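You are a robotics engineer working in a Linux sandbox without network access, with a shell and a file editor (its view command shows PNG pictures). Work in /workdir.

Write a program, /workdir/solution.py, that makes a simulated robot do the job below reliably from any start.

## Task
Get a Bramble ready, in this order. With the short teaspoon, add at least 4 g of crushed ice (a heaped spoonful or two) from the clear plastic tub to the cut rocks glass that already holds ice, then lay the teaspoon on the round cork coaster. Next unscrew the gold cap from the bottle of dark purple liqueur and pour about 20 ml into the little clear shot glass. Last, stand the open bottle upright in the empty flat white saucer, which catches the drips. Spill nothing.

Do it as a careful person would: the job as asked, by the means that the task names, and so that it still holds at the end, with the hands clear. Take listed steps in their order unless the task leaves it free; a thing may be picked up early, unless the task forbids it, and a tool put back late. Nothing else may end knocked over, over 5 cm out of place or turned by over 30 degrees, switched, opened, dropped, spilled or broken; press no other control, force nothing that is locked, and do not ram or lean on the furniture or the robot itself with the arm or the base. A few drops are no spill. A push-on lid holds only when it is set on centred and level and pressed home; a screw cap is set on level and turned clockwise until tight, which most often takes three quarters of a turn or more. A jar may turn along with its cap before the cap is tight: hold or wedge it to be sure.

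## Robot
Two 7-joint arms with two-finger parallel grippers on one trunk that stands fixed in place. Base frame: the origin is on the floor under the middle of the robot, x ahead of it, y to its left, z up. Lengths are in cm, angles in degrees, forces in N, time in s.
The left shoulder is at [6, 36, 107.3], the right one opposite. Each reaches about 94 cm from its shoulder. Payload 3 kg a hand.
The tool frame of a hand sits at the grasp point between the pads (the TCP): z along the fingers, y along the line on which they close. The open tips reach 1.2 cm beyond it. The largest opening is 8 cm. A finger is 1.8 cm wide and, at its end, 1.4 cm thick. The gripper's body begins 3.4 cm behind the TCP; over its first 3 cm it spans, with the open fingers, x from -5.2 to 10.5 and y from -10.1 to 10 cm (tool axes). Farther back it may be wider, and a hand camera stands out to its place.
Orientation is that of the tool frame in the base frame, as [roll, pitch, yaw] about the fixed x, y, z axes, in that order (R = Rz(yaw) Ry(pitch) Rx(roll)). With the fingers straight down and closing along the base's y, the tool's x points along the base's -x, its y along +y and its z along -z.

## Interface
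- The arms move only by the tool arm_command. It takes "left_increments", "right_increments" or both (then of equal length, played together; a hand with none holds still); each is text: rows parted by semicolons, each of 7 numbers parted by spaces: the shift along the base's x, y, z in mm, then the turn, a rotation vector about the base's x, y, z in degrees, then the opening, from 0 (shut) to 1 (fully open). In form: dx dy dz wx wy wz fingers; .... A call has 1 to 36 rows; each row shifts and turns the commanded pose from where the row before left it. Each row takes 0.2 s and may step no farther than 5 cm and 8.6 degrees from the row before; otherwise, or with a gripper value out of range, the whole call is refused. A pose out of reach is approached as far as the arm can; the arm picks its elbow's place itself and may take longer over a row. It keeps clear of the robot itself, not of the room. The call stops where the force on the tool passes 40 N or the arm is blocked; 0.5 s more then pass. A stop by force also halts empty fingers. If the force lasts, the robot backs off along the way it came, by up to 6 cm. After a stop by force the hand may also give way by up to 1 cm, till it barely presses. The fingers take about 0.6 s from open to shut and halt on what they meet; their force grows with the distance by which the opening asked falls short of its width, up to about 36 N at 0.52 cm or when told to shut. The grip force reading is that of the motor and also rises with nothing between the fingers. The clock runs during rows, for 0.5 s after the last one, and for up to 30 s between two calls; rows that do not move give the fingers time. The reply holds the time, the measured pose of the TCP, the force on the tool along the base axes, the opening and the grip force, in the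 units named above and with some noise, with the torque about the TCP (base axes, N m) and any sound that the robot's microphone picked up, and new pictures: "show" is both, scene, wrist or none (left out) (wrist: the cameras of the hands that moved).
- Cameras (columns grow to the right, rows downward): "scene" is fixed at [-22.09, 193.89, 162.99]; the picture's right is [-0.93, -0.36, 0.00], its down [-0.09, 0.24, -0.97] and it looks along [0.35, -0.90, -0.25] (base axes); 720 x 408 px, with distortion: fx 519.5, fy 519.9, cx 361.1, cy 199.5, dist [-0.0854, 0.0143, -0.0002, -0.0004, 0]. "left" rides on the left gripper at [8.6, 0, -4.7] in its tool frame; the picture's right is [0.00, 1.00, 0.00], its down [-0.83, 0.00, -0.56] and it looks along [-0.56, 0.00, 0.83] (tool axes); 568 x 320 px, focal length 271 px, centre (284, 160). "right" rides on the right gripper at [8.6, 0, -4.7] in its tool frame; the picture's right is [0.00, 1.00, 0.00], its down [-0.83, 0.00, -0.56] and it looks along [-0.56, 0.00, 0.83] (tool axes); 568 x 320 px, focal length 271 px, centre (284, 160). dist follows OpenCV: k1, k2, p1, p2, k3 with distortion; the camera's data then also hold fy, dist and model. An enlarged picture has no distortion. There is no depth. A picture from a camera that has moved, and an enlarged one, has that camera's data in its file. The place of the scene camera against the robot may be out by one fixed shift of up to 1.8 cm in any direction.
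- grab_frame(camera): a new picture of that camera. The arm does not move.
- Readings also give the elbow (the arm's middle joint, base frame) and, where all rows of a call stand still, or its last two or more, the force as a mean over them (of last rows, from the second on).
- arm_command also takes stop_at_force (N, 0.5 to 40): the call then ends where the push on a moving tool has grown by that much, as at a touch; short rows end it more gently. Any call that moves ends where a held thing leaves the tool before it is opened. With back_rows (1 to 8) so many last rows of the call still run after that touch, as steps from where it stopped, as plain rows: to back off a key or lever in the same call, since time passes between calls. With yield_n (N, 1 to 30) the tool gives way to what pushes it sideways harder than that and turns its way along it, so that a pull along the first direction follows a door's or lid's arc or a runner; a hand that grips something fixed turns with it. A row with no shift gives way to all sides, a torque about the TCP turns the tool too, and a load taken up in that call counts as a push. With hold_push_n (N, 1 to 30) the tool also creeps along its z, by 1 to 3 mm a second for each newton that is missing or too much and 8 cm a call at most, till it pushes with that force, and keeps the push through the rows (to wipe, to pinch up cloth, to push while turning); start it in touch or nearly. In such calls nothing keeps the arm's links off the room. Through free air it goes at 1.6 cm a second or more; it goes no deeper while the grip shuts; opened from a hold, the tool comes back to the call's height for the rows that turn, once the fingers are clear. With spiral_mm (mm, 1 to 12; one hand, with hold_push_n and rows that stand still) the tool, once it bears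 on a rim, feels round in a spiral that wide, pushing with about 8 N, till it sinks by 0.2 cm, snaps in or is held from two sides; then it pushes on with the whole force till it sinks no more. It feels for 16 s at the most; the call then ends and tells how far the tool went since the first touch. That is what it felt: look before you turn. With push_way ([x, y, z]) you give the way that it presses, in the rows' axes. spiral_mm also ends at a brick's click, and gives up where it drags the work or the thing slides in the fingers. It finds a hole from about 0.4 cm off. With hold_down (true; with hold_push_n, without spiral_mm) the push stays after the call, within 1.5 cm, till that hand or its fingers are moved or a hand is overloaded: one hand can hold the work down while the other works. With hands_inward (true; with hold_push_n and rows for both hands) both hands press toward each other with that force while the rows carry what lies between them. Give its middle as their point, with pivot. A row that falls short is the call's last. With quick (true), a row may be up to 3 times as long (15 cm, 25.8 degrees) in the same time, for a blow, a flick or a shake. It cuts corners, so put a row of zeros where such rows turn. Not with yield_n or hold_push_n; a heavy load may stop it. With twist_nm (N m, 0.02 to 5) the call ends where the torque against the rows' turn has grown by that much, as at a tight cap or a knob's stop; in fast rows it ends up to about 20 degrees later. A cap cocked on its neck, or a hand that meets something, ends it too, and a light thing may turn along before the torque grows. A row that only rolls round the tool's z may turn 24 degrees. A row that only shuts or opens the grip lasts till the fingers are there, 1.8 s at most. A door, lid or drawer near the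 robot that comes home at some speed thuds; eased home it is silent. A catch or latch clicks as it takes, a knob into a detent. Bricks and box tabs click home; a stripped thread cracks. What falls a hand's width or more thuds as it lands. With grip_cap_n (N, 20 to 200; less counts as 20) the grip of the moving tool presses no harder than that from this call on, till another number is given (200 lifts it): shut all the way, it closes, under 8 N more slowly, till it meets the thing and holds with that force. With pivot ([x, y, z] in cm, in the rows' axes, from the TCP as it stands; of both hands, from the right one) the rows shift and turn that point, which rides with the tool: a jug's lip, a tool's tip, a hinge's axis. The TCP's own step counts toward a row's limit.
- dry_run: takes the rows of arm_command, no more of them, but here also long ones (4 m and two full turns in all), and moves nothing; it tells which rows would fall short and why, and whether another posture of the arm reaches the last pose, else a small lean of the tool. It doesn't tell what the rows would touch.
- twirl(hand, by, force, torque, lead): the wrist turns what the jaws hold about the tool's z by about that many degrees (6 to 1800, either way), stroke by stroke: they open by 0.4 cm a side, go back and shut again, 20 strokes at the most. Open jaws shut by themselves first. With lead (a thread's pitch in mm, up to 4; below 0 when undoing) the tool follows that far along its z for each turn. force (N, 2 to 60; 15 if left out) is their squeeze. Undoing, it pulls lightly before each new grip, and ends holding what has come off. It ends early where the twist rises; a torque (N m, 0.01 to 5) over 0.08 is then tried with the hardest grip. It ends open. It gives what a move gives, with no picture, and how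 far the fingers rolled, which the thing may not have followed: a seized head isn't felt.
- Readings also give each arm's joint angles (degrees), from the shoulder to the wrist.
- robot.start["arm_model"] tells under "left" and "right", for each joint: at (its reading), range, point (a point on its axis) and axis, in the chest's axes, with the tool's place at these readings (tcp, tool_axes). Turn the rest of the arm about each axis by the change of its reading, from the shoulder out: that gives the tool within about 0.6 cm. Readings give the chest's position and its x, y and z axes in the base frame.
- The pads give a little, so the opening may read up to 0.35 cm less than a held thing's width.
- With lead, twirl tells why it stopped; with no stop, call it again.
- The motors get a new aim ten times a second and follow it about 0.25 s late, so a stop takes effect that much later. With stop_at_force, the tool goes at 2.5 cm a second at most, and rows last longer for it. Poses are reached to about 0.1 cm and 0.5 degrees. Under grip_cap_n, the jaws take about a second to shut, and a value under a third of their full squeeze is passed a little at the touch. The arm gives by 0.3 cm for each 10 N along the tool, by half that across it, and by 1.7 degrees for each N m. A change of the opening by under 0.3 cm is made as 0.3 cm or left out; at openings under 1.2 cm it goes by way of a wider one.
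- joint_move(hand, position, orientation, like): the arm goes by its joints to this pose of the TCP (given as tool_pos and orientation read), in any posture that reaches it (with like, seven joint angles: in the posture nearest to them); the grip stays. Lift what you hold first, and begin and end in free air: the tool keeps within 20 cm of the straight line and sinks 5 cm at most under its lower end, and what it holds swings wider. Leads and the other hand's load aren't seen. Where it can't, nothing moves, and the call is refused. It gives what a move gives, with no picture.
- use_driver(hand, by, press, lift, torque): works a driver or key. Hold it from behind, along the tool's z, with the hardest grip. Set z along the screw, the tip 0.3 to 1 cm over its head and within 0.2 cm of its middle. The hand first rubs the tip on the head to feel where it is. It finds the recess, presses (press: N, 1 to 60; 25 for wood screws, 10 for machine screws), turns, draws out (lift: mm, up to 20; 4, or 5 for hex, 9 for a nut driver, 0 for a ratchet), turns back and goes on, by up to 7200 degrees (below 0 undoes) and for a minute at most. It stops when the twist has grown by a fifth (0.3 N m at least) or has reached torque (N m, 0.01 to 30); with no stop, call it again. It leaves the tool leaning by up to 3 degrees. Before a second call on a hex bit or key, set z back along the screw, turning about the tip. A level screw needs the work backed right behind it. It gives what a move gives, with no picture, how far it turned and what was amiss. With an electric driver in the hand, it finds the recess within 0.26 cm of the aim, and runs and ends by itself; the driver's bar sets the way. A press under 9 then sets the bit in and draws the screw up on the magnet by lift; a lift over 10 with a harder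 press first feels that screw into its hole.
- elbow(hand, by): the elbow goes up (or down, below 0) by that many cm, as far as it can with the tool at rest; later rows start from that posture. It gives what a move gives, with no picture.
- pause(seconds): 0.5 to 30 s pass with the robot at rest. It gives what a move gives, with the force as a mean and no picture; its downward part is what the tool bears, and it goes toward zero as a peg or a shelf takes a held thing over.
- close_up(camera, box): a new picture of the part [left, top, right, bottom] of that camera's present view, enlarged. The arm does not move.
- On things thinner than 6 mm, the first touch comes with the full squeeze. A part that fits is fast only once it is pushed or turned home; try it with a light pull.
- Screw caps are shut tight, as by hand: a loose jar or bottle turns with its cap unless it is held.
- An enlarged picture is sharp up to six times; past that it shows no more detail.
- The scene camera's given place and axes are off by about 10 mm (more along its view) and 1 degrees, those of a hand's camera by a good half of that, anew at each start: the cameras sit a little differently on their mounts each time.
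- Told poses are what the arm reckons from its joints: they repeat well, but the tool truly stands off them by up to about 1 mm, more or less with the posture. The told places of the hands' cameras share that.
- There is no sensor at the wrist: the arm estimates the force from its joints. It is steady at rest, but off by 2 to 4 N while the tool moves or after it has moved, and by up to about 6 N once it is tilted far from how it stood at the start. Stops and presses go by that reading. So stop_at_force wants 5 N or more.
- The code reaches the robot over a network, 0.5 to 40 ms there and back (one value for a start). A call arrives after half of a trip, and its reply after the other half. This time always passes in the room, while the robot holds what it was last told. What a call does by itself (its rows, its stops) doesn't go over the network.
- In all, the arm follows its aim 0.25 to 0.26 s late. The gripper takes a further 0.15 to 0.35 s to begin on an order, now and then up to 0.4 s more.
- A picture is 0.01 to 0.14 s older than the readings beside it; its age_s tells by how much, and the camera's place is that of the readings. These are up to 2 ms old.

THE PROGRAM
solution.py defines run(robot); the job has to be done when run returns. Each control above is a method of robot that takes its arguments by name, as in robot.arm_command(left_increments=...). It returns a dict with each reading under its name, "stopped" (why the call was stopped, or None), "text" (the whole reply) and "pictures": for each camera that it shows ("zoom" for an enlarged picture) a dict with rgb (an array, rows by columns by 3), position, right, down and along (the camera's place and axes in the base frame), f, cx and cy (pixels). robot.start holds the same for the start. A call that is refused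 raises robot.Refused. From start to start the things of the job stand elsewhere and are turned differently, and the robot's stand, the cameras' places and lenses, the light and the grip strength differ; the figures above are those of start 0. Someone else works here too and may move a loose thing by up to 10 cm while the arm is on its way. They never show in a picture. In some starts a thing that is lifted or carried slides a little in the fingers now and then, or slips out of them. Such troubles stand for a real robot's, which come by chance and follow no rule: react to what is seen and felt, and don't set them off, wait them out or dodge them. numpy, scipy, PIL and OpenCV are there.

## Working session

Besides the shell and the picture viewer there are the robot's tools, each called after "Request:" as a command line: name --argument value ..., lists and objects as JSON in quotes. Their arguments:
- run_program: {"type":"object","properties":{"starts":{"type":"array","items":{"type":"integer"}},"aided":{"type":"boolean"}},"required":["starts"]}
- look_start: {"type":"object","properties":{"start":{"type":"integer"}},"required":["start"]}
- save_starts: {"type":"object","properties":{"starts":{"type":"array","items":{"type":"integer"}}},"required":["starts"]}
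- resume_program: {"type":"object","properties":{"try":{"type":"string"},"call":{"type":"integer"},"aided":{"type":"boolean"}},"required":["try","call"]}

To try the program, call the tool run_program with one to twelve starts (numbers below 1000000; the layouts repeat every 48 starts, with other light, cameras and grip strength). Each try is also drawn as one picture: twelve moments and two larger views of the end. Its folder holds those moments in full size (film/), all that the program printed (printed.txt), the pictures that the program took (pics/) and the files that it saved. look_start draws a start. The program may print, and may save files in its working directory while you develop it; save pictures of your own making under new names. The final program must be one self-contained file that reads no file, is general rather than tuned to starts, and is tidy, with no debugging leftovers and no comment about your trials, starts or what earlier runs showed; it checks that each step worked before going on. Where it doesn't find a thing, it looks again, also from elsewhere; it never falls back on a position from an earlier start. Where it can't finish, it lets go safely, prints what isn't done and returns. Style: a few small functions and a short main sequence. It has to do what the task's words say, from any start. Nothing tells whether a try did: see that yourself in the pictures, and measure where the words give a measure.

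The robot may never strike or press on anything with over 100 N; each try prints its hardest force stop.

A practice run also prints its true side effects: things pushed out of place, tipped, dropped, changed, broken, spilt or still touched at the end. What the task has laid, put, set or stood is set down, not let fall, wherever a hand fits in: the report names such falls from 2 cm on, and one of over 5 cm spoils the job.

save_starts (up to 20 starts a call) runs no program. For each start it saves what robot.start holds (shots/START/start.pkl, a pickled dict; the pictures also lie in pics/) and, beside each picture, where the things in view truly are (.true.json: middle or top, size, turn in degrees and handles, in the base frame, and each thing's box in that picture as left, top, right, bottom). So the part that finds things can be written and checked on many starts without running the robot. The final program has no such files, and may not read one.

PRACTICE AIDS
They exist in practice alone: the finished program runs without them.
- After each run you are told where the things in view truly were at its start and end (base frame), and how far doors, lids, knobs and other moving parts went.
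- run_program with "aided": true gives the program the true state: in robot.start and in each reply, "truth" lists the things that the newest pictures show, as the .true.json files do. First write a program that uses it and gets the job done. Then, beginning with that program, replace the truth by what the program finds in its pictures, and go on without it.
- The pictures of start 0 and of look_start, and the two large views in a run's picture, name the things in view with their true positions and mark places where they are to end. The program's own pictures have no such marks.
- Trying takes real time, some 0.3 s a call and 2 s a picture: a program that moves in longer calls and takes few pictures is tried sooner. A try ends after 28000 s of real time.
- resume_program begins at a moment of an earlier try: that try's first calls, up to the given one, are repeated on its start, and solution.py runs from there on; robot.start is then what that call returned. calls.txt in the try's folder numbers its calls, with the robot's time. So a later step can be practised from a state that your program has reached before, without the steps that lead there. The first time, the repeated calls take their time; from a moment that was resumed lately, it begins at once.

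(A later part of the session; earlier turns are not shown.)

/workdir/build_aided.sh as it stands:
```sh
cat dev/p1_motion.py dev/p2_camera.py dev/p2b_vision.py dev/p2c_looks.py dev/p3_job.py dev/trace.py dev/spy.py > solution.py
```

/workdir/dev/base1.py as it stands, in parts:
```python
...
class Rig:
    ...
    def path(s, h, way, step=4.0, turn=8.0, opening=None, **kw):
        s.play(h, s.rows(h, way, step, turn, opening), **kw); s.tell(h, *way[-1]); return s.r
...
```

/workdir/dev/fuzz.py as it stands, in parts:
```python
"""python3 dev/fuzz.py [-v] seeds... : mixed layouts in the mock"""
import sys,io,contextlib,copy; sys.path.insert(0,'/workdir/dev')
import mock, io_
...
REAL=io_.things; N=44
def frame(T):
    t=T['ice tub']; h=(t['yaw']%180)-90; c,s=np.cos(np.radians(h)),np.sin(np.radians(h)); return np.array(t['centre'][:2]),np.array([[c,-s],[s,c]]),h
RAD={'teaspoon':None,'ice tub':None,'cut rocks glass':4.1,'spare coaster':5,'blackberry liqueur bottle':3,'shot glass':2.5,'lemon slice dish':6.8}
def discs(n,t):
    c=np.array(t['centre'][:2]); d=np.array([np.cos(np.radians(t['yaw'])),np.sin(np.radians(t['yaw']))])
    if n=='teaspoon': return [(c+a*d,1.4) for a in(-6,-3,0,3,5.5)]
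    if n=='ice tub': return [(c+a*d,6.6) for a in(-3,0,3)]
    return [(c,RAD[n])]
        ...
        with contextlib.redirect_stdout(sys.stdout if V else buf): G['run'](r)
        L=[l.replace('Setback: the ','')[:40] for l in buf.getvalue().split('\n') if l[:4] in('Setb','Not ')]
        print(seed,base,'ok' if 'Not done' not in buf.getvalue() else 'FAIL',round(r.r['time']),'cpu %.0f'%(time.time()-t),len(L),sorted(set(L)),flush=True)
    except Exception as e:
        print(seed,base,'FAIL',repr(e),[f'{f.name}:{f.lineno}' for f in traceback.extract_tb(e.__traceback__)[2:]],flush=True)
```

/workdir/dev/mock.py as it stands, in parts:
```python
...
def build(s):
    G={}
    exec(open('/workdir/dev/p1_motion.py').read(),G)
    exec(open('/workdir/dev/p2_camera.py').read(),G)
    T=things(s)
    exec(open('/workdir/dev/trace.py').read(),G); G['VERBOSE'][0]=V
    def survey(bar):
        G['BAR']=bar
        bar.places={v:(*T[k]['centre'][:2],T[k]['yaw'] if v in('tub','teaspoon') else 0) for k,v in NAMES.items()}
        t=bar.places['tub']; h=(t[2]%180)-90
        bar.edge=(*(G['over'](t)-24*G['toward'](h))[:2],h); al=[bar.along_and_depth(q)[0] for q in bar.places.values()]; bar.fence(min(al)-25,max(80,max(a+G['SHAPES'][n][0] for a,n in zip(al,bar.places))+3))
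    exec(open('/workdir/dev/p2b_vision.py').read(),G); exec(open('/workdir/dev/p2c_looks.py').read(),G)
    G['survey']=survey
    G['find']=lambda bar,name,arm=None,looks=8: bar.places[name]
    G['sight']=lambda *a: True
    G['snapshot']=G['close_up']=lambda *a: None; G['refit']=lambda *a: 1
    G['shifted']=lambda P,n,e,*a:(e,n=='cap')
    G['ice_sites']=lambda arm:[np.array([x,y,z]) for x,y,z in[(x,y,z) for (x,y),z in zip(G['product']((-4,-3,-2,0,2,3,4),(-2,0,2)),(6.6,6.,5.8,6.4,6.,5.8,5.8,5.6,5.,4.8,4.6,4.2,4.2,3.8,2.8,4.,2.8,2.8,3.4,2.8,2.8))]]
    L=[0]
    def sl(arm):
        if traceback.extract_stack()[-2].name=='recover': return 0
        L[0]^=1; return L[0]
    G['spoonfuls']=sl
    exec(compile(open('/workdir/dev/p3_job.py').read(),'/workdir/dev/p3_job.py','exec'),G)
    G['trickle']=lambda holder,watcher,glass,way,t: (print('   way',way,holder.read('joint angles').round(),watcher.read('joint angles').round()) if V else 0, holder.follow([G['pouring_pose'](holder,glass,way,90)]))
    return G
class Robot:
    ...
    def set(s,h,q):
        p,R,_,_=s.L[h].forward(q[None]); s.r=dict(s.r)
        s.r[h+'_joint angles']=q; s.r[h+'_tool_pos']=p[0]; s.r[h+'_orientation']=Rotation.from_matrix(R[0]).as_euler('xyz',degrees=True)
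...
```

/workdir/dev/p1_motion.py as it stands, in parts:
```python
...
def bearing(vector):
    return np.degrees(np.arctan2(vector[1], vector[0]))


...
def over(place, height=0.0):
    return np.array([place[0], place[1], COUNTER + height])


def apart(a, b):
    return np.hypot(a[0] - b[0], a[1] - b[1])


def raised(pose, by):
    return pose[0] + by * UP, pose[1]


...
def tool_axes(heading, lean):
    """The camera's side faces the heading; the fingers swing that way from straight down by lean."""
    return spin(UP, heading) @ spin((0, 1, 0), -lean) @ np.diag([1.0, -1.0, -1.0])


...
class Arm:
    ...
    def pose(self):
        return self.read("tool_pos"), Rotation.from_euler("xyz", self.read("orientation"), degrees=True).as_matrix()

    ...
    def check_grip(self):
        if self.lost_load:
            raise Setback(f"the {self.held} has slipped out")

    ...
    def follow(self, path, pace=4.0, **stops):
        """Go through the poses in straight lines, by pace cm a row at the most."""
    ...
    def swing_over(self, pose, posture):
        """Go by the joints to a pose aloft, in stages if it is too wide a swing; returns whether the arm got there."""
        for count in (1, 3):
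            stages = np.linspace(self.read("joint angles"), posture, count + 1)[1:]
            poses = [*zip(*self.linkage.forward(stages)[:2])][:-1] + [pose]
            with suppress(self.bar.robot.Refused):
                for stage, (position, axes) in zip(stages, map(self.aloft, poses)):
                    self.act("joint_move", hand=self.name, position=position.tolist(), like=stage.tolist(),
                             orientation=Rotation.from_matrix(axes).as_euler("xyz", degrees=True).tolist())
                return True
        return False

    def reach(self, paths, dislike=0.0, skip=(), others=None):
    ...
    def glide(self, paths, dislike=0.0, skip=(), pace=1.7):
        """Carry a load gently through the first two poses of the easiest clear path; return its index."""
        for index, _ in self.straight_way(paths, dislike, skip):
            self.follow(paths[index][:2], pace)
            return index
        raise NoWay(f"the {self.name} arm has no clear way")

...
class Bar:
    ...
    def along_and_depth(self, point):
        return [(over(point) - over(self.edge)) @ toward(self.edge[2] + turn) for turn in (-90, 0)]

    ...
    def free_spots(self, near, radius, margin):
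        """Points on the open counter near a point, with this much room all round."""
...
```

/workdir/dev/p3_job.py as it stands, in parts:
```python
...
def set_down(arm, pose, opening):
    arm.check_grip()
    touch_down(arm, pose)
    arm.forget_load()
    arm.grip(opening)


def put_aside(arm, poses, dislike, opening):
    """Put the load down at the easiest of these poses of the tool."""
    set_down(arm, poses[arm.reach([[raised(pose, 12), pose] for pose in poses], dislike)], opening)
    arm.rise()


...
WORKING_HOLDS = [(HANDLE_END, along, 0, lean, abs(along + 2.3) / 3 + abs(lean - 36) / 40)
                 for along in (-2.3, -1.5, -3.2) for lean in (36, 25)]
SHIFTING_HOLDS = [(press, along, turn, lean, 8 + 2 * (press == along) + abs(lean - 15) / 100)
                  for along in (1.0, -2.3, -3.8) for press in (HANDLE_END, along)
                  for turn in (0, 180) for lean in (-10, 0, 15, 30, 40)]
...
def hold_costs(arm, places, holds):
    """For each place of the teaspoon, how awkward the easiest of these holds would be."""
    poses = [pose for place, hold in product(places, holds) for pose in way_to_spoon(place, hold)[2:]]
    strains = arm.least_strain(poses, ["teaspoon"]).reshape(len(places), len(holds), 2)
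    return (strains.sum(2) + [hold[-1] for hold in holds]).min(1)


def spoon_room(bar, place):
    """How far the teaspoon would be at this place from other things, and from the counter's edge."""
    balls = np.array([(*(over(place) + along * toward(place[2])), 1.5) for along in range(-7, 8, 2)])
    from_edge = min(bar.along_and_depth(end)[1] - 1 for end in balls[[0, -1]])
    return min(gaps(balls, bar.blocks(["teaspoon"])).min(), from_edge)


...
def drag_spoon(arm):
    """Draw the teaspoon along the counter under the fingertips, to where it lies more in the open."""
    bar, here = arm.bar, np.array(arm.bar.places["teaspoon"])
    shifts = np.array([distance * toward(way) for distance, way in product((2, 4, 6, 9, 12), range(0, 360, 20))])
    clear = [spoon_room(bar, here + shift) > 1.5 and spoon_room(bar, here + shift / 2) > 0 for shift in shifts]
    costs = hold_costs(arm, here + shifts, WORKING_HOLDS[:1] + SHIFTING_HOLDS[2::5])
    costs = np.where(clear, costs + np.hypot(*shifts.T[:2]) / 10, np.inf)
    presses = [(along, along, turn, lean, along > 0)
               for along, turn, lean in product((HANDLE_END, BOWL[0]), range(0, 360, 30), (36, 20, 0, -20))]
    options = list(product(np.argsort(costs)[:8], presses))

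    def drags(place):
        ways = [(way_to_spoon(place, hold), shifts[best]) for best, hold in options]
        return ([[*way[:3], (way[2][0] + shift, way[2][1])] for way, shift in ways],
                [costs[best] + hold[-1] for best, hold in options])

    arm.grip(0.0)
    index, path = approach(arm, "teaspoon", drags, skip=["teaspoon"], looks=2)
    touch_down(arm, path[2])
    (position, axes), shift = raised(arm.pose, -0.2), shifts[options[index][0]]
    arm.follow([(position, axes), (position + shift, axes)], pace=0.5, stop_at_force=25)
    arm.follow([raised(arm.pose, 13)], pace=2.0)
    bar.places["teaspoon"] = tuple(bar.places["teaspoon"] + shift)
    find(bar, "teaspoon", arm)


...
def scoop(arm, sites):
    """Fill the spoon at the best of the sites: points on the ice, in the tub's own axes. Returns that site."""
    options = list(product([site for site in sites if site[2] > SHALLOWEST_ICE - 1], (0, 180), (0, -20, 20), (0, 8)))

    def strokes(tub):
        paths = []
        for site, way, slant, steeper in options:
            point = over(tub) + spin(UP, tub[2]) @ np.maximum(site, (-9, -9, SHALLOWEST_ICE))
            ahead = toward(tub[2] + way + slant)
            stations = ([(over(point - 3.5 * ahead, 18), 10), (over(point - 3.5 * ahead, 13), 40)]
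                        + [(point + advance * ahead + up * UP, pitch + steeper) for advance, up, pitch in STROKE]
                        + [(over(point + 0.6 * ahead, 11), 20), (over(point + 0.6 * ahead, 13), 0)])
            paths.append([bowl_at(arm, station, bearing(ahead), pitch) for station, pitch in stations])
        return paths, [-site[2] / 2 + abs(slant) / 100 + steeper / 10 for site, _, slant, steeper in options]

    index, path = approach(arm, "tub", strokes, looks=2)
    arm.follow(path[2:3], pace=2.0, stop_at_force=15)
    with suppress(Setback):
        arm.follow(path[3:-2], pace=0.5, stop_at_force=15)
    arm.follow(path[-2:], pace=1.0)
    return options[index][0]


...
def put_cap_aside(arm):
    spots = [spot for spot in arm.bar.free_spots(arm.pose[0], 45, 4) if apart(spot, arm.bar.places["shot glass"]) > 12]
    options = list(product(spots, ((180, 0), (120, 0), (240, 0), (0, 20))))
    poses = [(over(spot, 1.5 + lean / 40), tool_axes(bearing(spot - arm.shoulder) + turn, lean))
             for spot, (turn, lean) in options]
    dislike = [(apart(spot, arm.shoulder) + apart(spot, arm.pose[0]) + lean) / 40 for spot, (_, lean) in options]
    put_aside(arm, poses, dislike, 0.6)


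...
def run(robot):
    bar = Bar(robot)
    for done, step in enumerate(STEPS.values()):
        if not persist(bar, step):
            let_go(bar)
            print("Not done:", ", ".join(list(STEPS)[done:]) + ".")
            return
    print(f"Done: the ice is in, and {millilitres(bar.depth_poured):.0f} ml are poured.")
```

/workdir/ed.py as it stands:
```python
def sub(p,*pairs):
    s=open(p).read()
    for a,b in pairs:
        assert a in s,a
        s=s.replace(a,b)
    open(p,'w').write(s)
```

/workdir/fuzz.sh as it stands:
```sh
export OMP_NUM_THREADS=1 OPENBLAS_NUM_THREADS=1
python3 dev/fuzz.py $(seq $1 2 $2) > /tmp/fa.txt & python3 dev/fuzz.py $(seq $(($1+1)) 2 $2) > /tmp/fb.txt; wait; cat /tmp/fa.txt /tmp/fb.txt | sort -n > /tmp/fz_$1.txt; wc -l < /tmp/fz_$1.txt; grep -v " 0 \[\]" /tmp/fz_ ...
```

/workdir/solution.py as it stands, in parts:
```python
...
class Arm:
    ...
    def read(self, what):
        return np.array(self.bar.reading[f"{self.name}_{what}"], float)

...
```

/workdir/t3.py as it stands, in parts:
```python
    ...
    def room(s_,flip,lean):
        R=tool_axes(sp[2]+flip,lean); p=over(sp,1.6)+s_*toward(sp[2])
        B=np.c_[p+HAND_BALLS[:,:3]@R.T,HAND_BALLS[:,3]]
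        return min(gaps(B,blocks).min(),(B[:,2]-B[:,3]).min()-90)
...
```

```bash
cd /workdir && cp -r dev dev_bak7 && python3 - <<'E'
from ed import sub
sub('dev/p3_job.py',
('''    clear = [spoon_room(bar, here + shift) > 1.5 and spoon_room(bar, here + shift / 2) > 0 for shift in shifts]
    costs = hold_costs(arm, here + shifts, WORKING_HOLDS[:1] + SHIFTING_HOLDS[2::5])
    costs = np.where(clear, costs + np.hypot(*shifts.T[:2]) / 10, np.inf)
''','''    room = np.array([(spoon_room(bar, here + shift / 2), spoon_room(bar, here + shift)) for shift in shifts])
    costs = hold_costs(arm, here + shifts, WORKING_HOLDS[:1] + SHIFTING_HOLDS[2::5]) + np.hypot(*shifts.T[:2]) / 10
    costs = np.where(room.min(1) > -1, costs + 8 * np.maximum(0, (0.3, 1.5) - room).sum(1), np.inf)
'''),
('''        arm.follow(path[3:-2], pace=0.5, stop_at_force=15)
    arm.follow(path[-2:], pace=1.0)
''','''        arm.follow(path[3:-2], pace=0.5, stop_at_force=15)
    arm.check_grip()
    arm.follow(path[-2:], pace=1.0)
'''),
('''    spots = [spot for spot in arm.bar.free_spots(arm.pose[0], 45, 4) if apart(spot, arm.bar.places["shot glass"]) > 12]
    options = list(product(spots, ((180, 0), (120, 0), (240, 0), (0, 20))))
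    poses = [(over(spot, 1.5 + lean / 40), tool_axes(bearing(spot - arm.shoulder) + turn, lean))
             for spot, (turn, lean) in options]
    dislike = [(apart(spot, arm.shoulder) + apart(spot, arm.pose[0]) + lean) / 40 for spot, (_, lean) in options]
    put_aside(arm, poses, dislike, 0.6)
''','''    """Put the cap down nearby and well in from the counter's edge, without lifting it higher if that can be done."""
    bar, here = arm.bar, arm.pose[0]
    spots = [spot for spot in bar.free_spots(here, 45, 4) if apart(spot, bar.places["shot glass"]) > 12]
    options = list(product(spots, ((180, 0), (120, 0), (240, 0), (60, 0), (300, 0), (0, 20))))
    poses = [(over(spot, 1.5 + lean / 40), tool_axes(bearing(spot - arm.shoulder) + turn, lean))
             for spot, (turn, lean) in options]
    dislike = [(apart(spot, arm.shoulder) + apart(spot, here) + lean) / 40 + 8 / bar.along_and_depth(spot)[1]
               for spot, (_, lean) in options]
    try:
        index = arm.glide([[raised(pose, here[2] - pose[0][2]), raised(pose, 3), pose] for pose in poses], dislike)
    except NoWay:
        put_aside(arm, poses, dislike, 0.6)
    else:
        set_down(arm, poses[index], 0.6)
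'''))
sub('dev/p1_motion.py',
('''                             orientation=Rotation.from_matrix(axes).as_euler("xyz", degrees=True).tolist())
                return True
''','''                             orientation=Rotation.from_matrix(axes).as_euler("xyz", degrees=True).tolist())
                    self.check_grip()
                return True
'''))
E
python3 dev/mock.py -v 20 16 33 8 2>&1 | grep -A1 "put_cap\|put_aside\|ok \|FAIL " | cut -c1-200
```

```text
  plan put_cap_aside left 93/492 end [70.  43.5 91.5] q [  -2.   27.   -5.  105.    3.   48. -122.] ease [ 4.   5.   1.5 64.9  3.4] cpu 0.6
  plan park left 0/3 end [ 40.4  60.1 132. ] q [-24. -22.  -8. 104.  -3.  97.   3.] ease [35.7 42.7 53.3 69.7  4.4] cpu 0.0
--
20 ok 232 cpu 11 []
  plan park right 0/3 end [ 40.4 -60.1 132. ] q [-24. -22.  -8. 104.  -3.  97.   3.] ease [34.1 42.7 54.7 69.7  4.4] cpu 0.0
--
  plan put_aside left 214/368 end [55.  28.9 91.5] q [  6.   4.   4. 140. -27.  33. -87.] ease [ 1.9  4.  53.9 33.6  3.5] cpu 0.8
  plan take_spoon left 0/66 end [53.3 26.  91.7] q [ 14.   5.   6. 141. -57.  44. -54.] ease [ 3.2  2.1 48.4 33.   4.1] cpu 0.8
--
  plan put_cap_aside left 108/654 end [56.  25.3 91.5] q [ 28.   8. -15. 135.   3.  38.  -2.] ease [ 4.2  5.   1.5 39.2  3.5] cpu 0.6
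  plan park left 0/3 end [ 40.4  60.1 132. ] q [-24. -22.  -8. 104.  -3.  97.   3.] ease [36.3 42.7 42.7 69.7  4.4] cpu 0.0
--
16 ok 263 cpu 14 []
  plan park right 0/3 end [ 40.4 -60.1 132. ] q [-24. -22.  -8. 104.  -3.  97.   3.] ease [32.8 42.7 50.8 69.7  4.4] cpu 0.0
--
  plan put_aside left 174/544 end [51.7 46.9 91.4] q [-10.   2.  -3. 143.   0.  35. -47.] ease [ 3.3  4.9 57.7 31.1  4. ] cpu 1.0
  plan take_spoon left 1/66 end [54.4 45.1 91.6] q [ -5.  14.  -1. 123. -17.  64. -28.] ease [ 3.1  3.1 59.1 50.9  4. ] cpu 1.1
--
  plan put_cap_aside left 96/528 end [51.  23.1 91.5] q [ 13.   1.   3. 143.  -0.  35.   0.] ease [ 2.7  5.   1.5 30.8  3.4] cpu 0.6
  plan park left 0/3 end [ 40.4  60.1 132. ] q [-24. -22.  -8. 104.  -3.  97.   3.] ease [33.9 42.7 57.8 69.7  4.4] cpu 0.0
--
33 ok 268 cpu 16 []
  plan park left 0/3 end [ 40.4  60.1 132. ] q [-24. -22.  -8. 104.  -3.  97.   3.] ease [64.9 42.7 54.4 69.7  4.4] cpu 0.0
--
  plan put_aside right 264/468 end [ 48.1 -27.5  91.5] q [  8.  -5.   3. 153.  19.  29. -78.] ease [ 2.2  3.4 56.8 21.   3.3] cpu 1.0
  plan take_spoon right 0/66 end [ 48.1 -27.5  91.7] q [ 14.   7.   7. 134. -30.  67. -31.] ease [ 3.9  2.1 51.6 40.   4.7] cpu 0.9
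--
  plan FAILED put_cap_aside left 432 [ 38.1   2.5   0.6 102.3  -0.   75.2   8.7]
     n 55 finite 24 bad [ 0  0  1 20 12] e.g. [ 35.2  50.   -0.4  29.3   0.3 100.2   2. ] [22.4 24.3  5.7  9.3  0.2]
--
  plan FAILED put_aside left 432 [38.1  3.   0.6 91.4 -0.  85.6  8.7]
     n 20 finite 20 bad [0 0 0 0 0] e.g. [ 55.5  44.3 -47.3  57.5  30.9  89.2 107.6] [16.1 25.4  5.9 11.4  1.9]
--
  plan FAILED put_cap_aside left 264 [-24.1 -21.7  -8.1 104.3  -3.   97.2   2.9]
     n 59 finite 32 bad [ 0  0  0 12 15] e.g. [ 15.3  41.4  23.5  20.9 -17.6 119.1  56.1] [33.1 29.  56.1  0.9  0.4]
--
  plan put_aside left 146/264 end [70.7 -8.4 91.5] q [35. 56. -1. 54.  1. 69. 60.] ease [ 3.   5.  43.4 15.4  0.6] cpu 1.2
  plan park left 0/3 end [ 40.4  60.1 132. ] q [-24. -22.  -8. 104.  -3.  97.   3.] ease [64.9 42.7 64.2 69.7  4.4] cpu 0.0
--
8 ok 291 cpu 21 []
```

```bash
cd /workdir && python3 - <<'E'
from ed import sub
sub('dev/p3_job.py',
('''    dislike = [(apart(spot, arm.shoulder) + apart(spot, here) + lean) / 40 + 8 / bar.along_and_depth(spot)[1]
''','''    dislike = [(apart(spot, arm.shoulder) + 3 * apart(spot, here) + lean) / 60 + 8 / bar.along_and_depth(spot)[1]
'''))
E
cat > dev/fuzz2.py <<'E'
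"""python3 dev/fuzz2.py [-v] seeds... : true layouts with one thing moved by up to 10 cm"""
import sys,io,contextlib,copy; sys.path.insert(0,'/workdir/dev')
import mock, fuzz
from fuzz import *
def layout2(seed):
    r=np.random.default_rng(seed); base=int(r.integers(N)); B=REAL(base); o,A,h=frame(B)
    n=r.choice(list(RAD),p=[.58,.07,.07,.07,.07,.07,.07])
    while True:
        T={k:copy.deepcopy(B[k]) for k in RAD}
        a=r.uniform(0,6.283); T[n]['centre']=[*(np.array(T[n]['centre'][:2])+r.uniform(5,10)*np.array([np.cos(a),np.sin(a)])),90]; T[n]['yaw']+=r.uniform(-28,28)
        if all(np.linalg.norm(c-e)>a+b+.3 for m in T if m!=n for c,a in discs(n,T[n]) for e,b in discs(m,T[m])) and all(-24.5<(A.T@(c-o))[0]-a and (A.T@(c-o))[0]+a<8 for c,a in discs(n,T[n])): return base,T,n
for seed in [int(a) for a in sys.argv[1:] if a!='-v']:
    base,T,n=layout2(seed); mock.things=lambda s:T
    G=build(base); r=Robot(base,G); t=time.time(); buf=io.StringIO()
    if V: print(base,{n[:8]:(np.round(T[n]['centre'][:2]).tolist(),round(T[n]['yaw'])) for n in T})
    try:
        with contextlib.redirect_stdout(sys.stdout if V else buf): G['run'](r)
        L=[l.replace('Setback: the ','')[:40] for l in buf.getvalue().split('\n') if l[:4] in('Setb','Not ')]
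        print(seed,base,n[:8],'ok' if 'Not done' not in buf.getvalue() else 'FAIL',round(r.r['time']),'cpu %.0f'%(time.time()-t),len(L),sorted(set(L)),flush=True)
    except Exception as e:
        print(seed,base,n[:8],'FAIL',repr(e),[f'{f.name}:{f.lineno}' for f in traceback.extract_tb(e.__traceback__)[2:]],flush=True)
E
sed 's/fuzz.py/fuzz2.py/g' fuzz.sh > fuzz2.sh; timeout 570 bash fuzz2.sh 0 59
```

```text
(no output)
```

```bash
cd /workdir && pkill -f fuzz2.py; cat /tmp/fa.txt /tmp/fb.txt | sort -n > /tmp/x; wc -l < /tmp/x; grep -v " 0 \[\]" /tmp/x | cut -c1-200; tail -1 /tmp/fa.txt /tmp/fb.txt 2>/dev/null; tail -n1 /tmp/fa.txt; tail -n1 /tmp/fb.txt
```

```text
59
21 13 ice tub FAIL 273 cpu 15 10 ['Not done: unscrewing the cap, putting th', 'right arm has no clear way.']
23 1 ice tub ok 314 cpu 19 3 ['right arm has no clear way.']
49 1 ice tub FAIL 513 cpu 93 10 ['Not done: laying the teaspoon on the coa', 'left arm has no clear way.']
53 33 cut rock FAIL 150 cpu 53 10 ['Not done: adding the ice, laying the tea', 'left arm has no clear way.']
58 22 shot gla ok 262 cpu 23 0 []
57 2 teaspoon ok 261 cpu 16 0 []
```

```bash
cd /workdir && export OMP_NUM_THREADS=1 OPENBLAS_NUM_THREADS=1; (python3 dev/fuzz2.py -v 21 > /tmp/f21.txt; python3 dev/fuzz2.py -v 53 > /tmp/f53.txt) & python3 dev/fuzz2.py -v 49 > /tmp/f49.txt; wait; for s in 21 53 49; do head -1 /tmp/f$s.txt; grep -m1 -B2 -A9 "FAILED \(take_bot\|carry\|tip_into\|scoop\|lay_\|reach_for\)" /tmp/f$s.txt | cut -c1-200; done
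```

```text
13 {'teaspoon': ([51.0, 24.0], -86), 'ice tub': ([68.0, 34.0], 72), 'cut rock': ([66.0, 14.0], -177), 'spare co': ([54.0, 39.0], -164), 'blackber': ([68.0, -11.0], 23), 'shot gla': ([56.0, 8.0], 65), 'lemon sl': ([59.0, -39.0], 173)}
  plan park left 0/3 end [ 40.4  60.1 132. ] q [-30. -22.  -4. 104.  -1.  97.   1.] ease [36.2 42.7 55.9 69.7  4.4] cpu 0.0
  plan park left 0/3 end [ 40.4  60.1 132. ] q [-30. -22.  -4. 104.  -1.  97.   1.] ease [36.2 42.7 55.9 69.7  4.4] cpu 0.1
  plan FAILED take_bottle right 48 [-24.1 -21.7  -8.1 104.3  -3.   97.2   3. ]
Setback: the right arm has no clear way.
  plan park left 0/3 end [ 40.4  60.1 132. ] q [-30. -22.  -4. 104.  -1.  97.   1.] ease [36.2 42.7 55.9 69.7  4.4] cpu 0.1
  plan park right 0/3 end [ 40.4 -60.1 132. ] q [-24. -22.  -8. 104.  -3.  97.   3.] ease [18.4 42.7 55.9 69.7  4.4] cpu 0.1
  plan park left 0/3 end [ 40.4  60.1 132. ] q [-30. -22.  -4. 104.  -1.  97.   1.] ease [36.2 42.7 55.9 69.7  4.4] cpu 0.1
  plan park right 0/3 end [ 40.4 -60.1 132. ] q [-24. -22.  -8. 104.  -3.  97.   3.] ease [18.4 42.7 55.9 69.7  4.4] cpu 0.1
  plan park left 0/3 end [ 40.4  60.1 132. ] q [-30. -22.  -4. 104.  -1.  97.   1.] ease [36.2 42.7 55.9 69.7  4.4] cpu 0.1
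  plan FAILED take_bottle right 48 [-24.1 -21.7  -8.1 104.3  -3.   97.2   3. ]
Setback: the right arm has no clear way.
  plan park left 0/3 end [ 40.4  60.1 132. ] q [-30. -22.  -4. 104.  -1.  97.   1.] ease [36.2 42.7 55.9 69.7  4.4] cpu 0.1
33 {'teaspoon': ([52.0, 22.0], 167), 'ice tub': ([67.0, 25.0], 90), 'cut rock': ([50.0, 16.0], 18), 'spare co': ([50.0, 34.0], -47), 'blackber': ([68.0, -31.0], -175), 'shot gla': ([52.0, -6.0], -152), 'lemon sl': ([54.0, -35.0], 78)}
1 {'teaspoon': ([50.0, 24.0], 144), 'ice tub': ([61.0, 30.0], 112), 'cut rock': ([61.0, 11.0], 101), 'spare co': ([58.0, 49.0], 105), 'blackber': ([47.0, -4.0], -173), 'shot gla': ([56.0, -5.0], 146), 'lemon sl': ([57.0, -41.0], -113)}
  plan tip_into_glass left 300/714 end [ 61.8  11.2 108.7] q [ 43.   1. -13. 124. -66.  40.  99.] ease [ 1.5 13.9 47.  19.8  3.8] cpu 0.9
  plan check_spoon left 42/99 end [ 67.7   7.1 104. ] q [ 23.  30. -10.  84.  40.  80.  64.] ease [ 2.9 14.4 55.2 54.6  3.5] cpu 0.1
  plan FAILED lay_spoon left 54 [22.4 15.9 -9.5 78.3 37.4 95.5 75.6]
Setback: the left arm has no clear way.
  plan park right 0/3 end [ 40.4 -60.1 132. ] q [-24. -22.  -8. 104.  -3.  97.   3.] ease [41.4 42.7 54.8 69.7  4.4] cpu 0.0
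  plan put_aside left 644/1264 end [69.3 -7.9 91.7] q [32. 53. -8. 64. 45. 71. 71.] ease [ 3.2  2.1 43.6 34.3  2.1] cpu 1.3
  plan park left 0/3 end [ 40.4  60.1 132. ] q [-18. -22. -12. 104.  -5.  97.   5.] ease [29.8 42.6 57.7 69.8  4.4] cpu 0.0
  plan park right 0/3 end [ 40.4 -60.1 132. ] q [-24. -22.  -8. 104.  -3.  97.   3.] ease [41.4 42.7 57.7 69.7  4.4] cpu 0.0
  plan take_spoon left 0/66 end [69.3 -7.9 91.7] q [32. 53. -8. 64. 45. 71. 71.] ease [ 1.6  2.1 45.  33.9  2. ] cpu 0.8
  plan check_spoon left 54/222 end [ 67.2  -7.7 104. ] q [ 37.  42. -16.  67.  47.  80.  75.] ease [ 8.9 14.4 48.4 36.2  2. ] cpu 0.1
  plan FAILED lay_spoon left 54 [ 38.7  15.6 -14.9  80.1  39.9  88.2  83.7]
Setback: the left arm has no clear way.
```

```bash
cd /workdir && bash build_aided.sh && python3 -c "import ast;ast.parse(open('solution.py').read())" && cat dev/p*.py | awk 'length>120' | wc -l
```

```text
0
```

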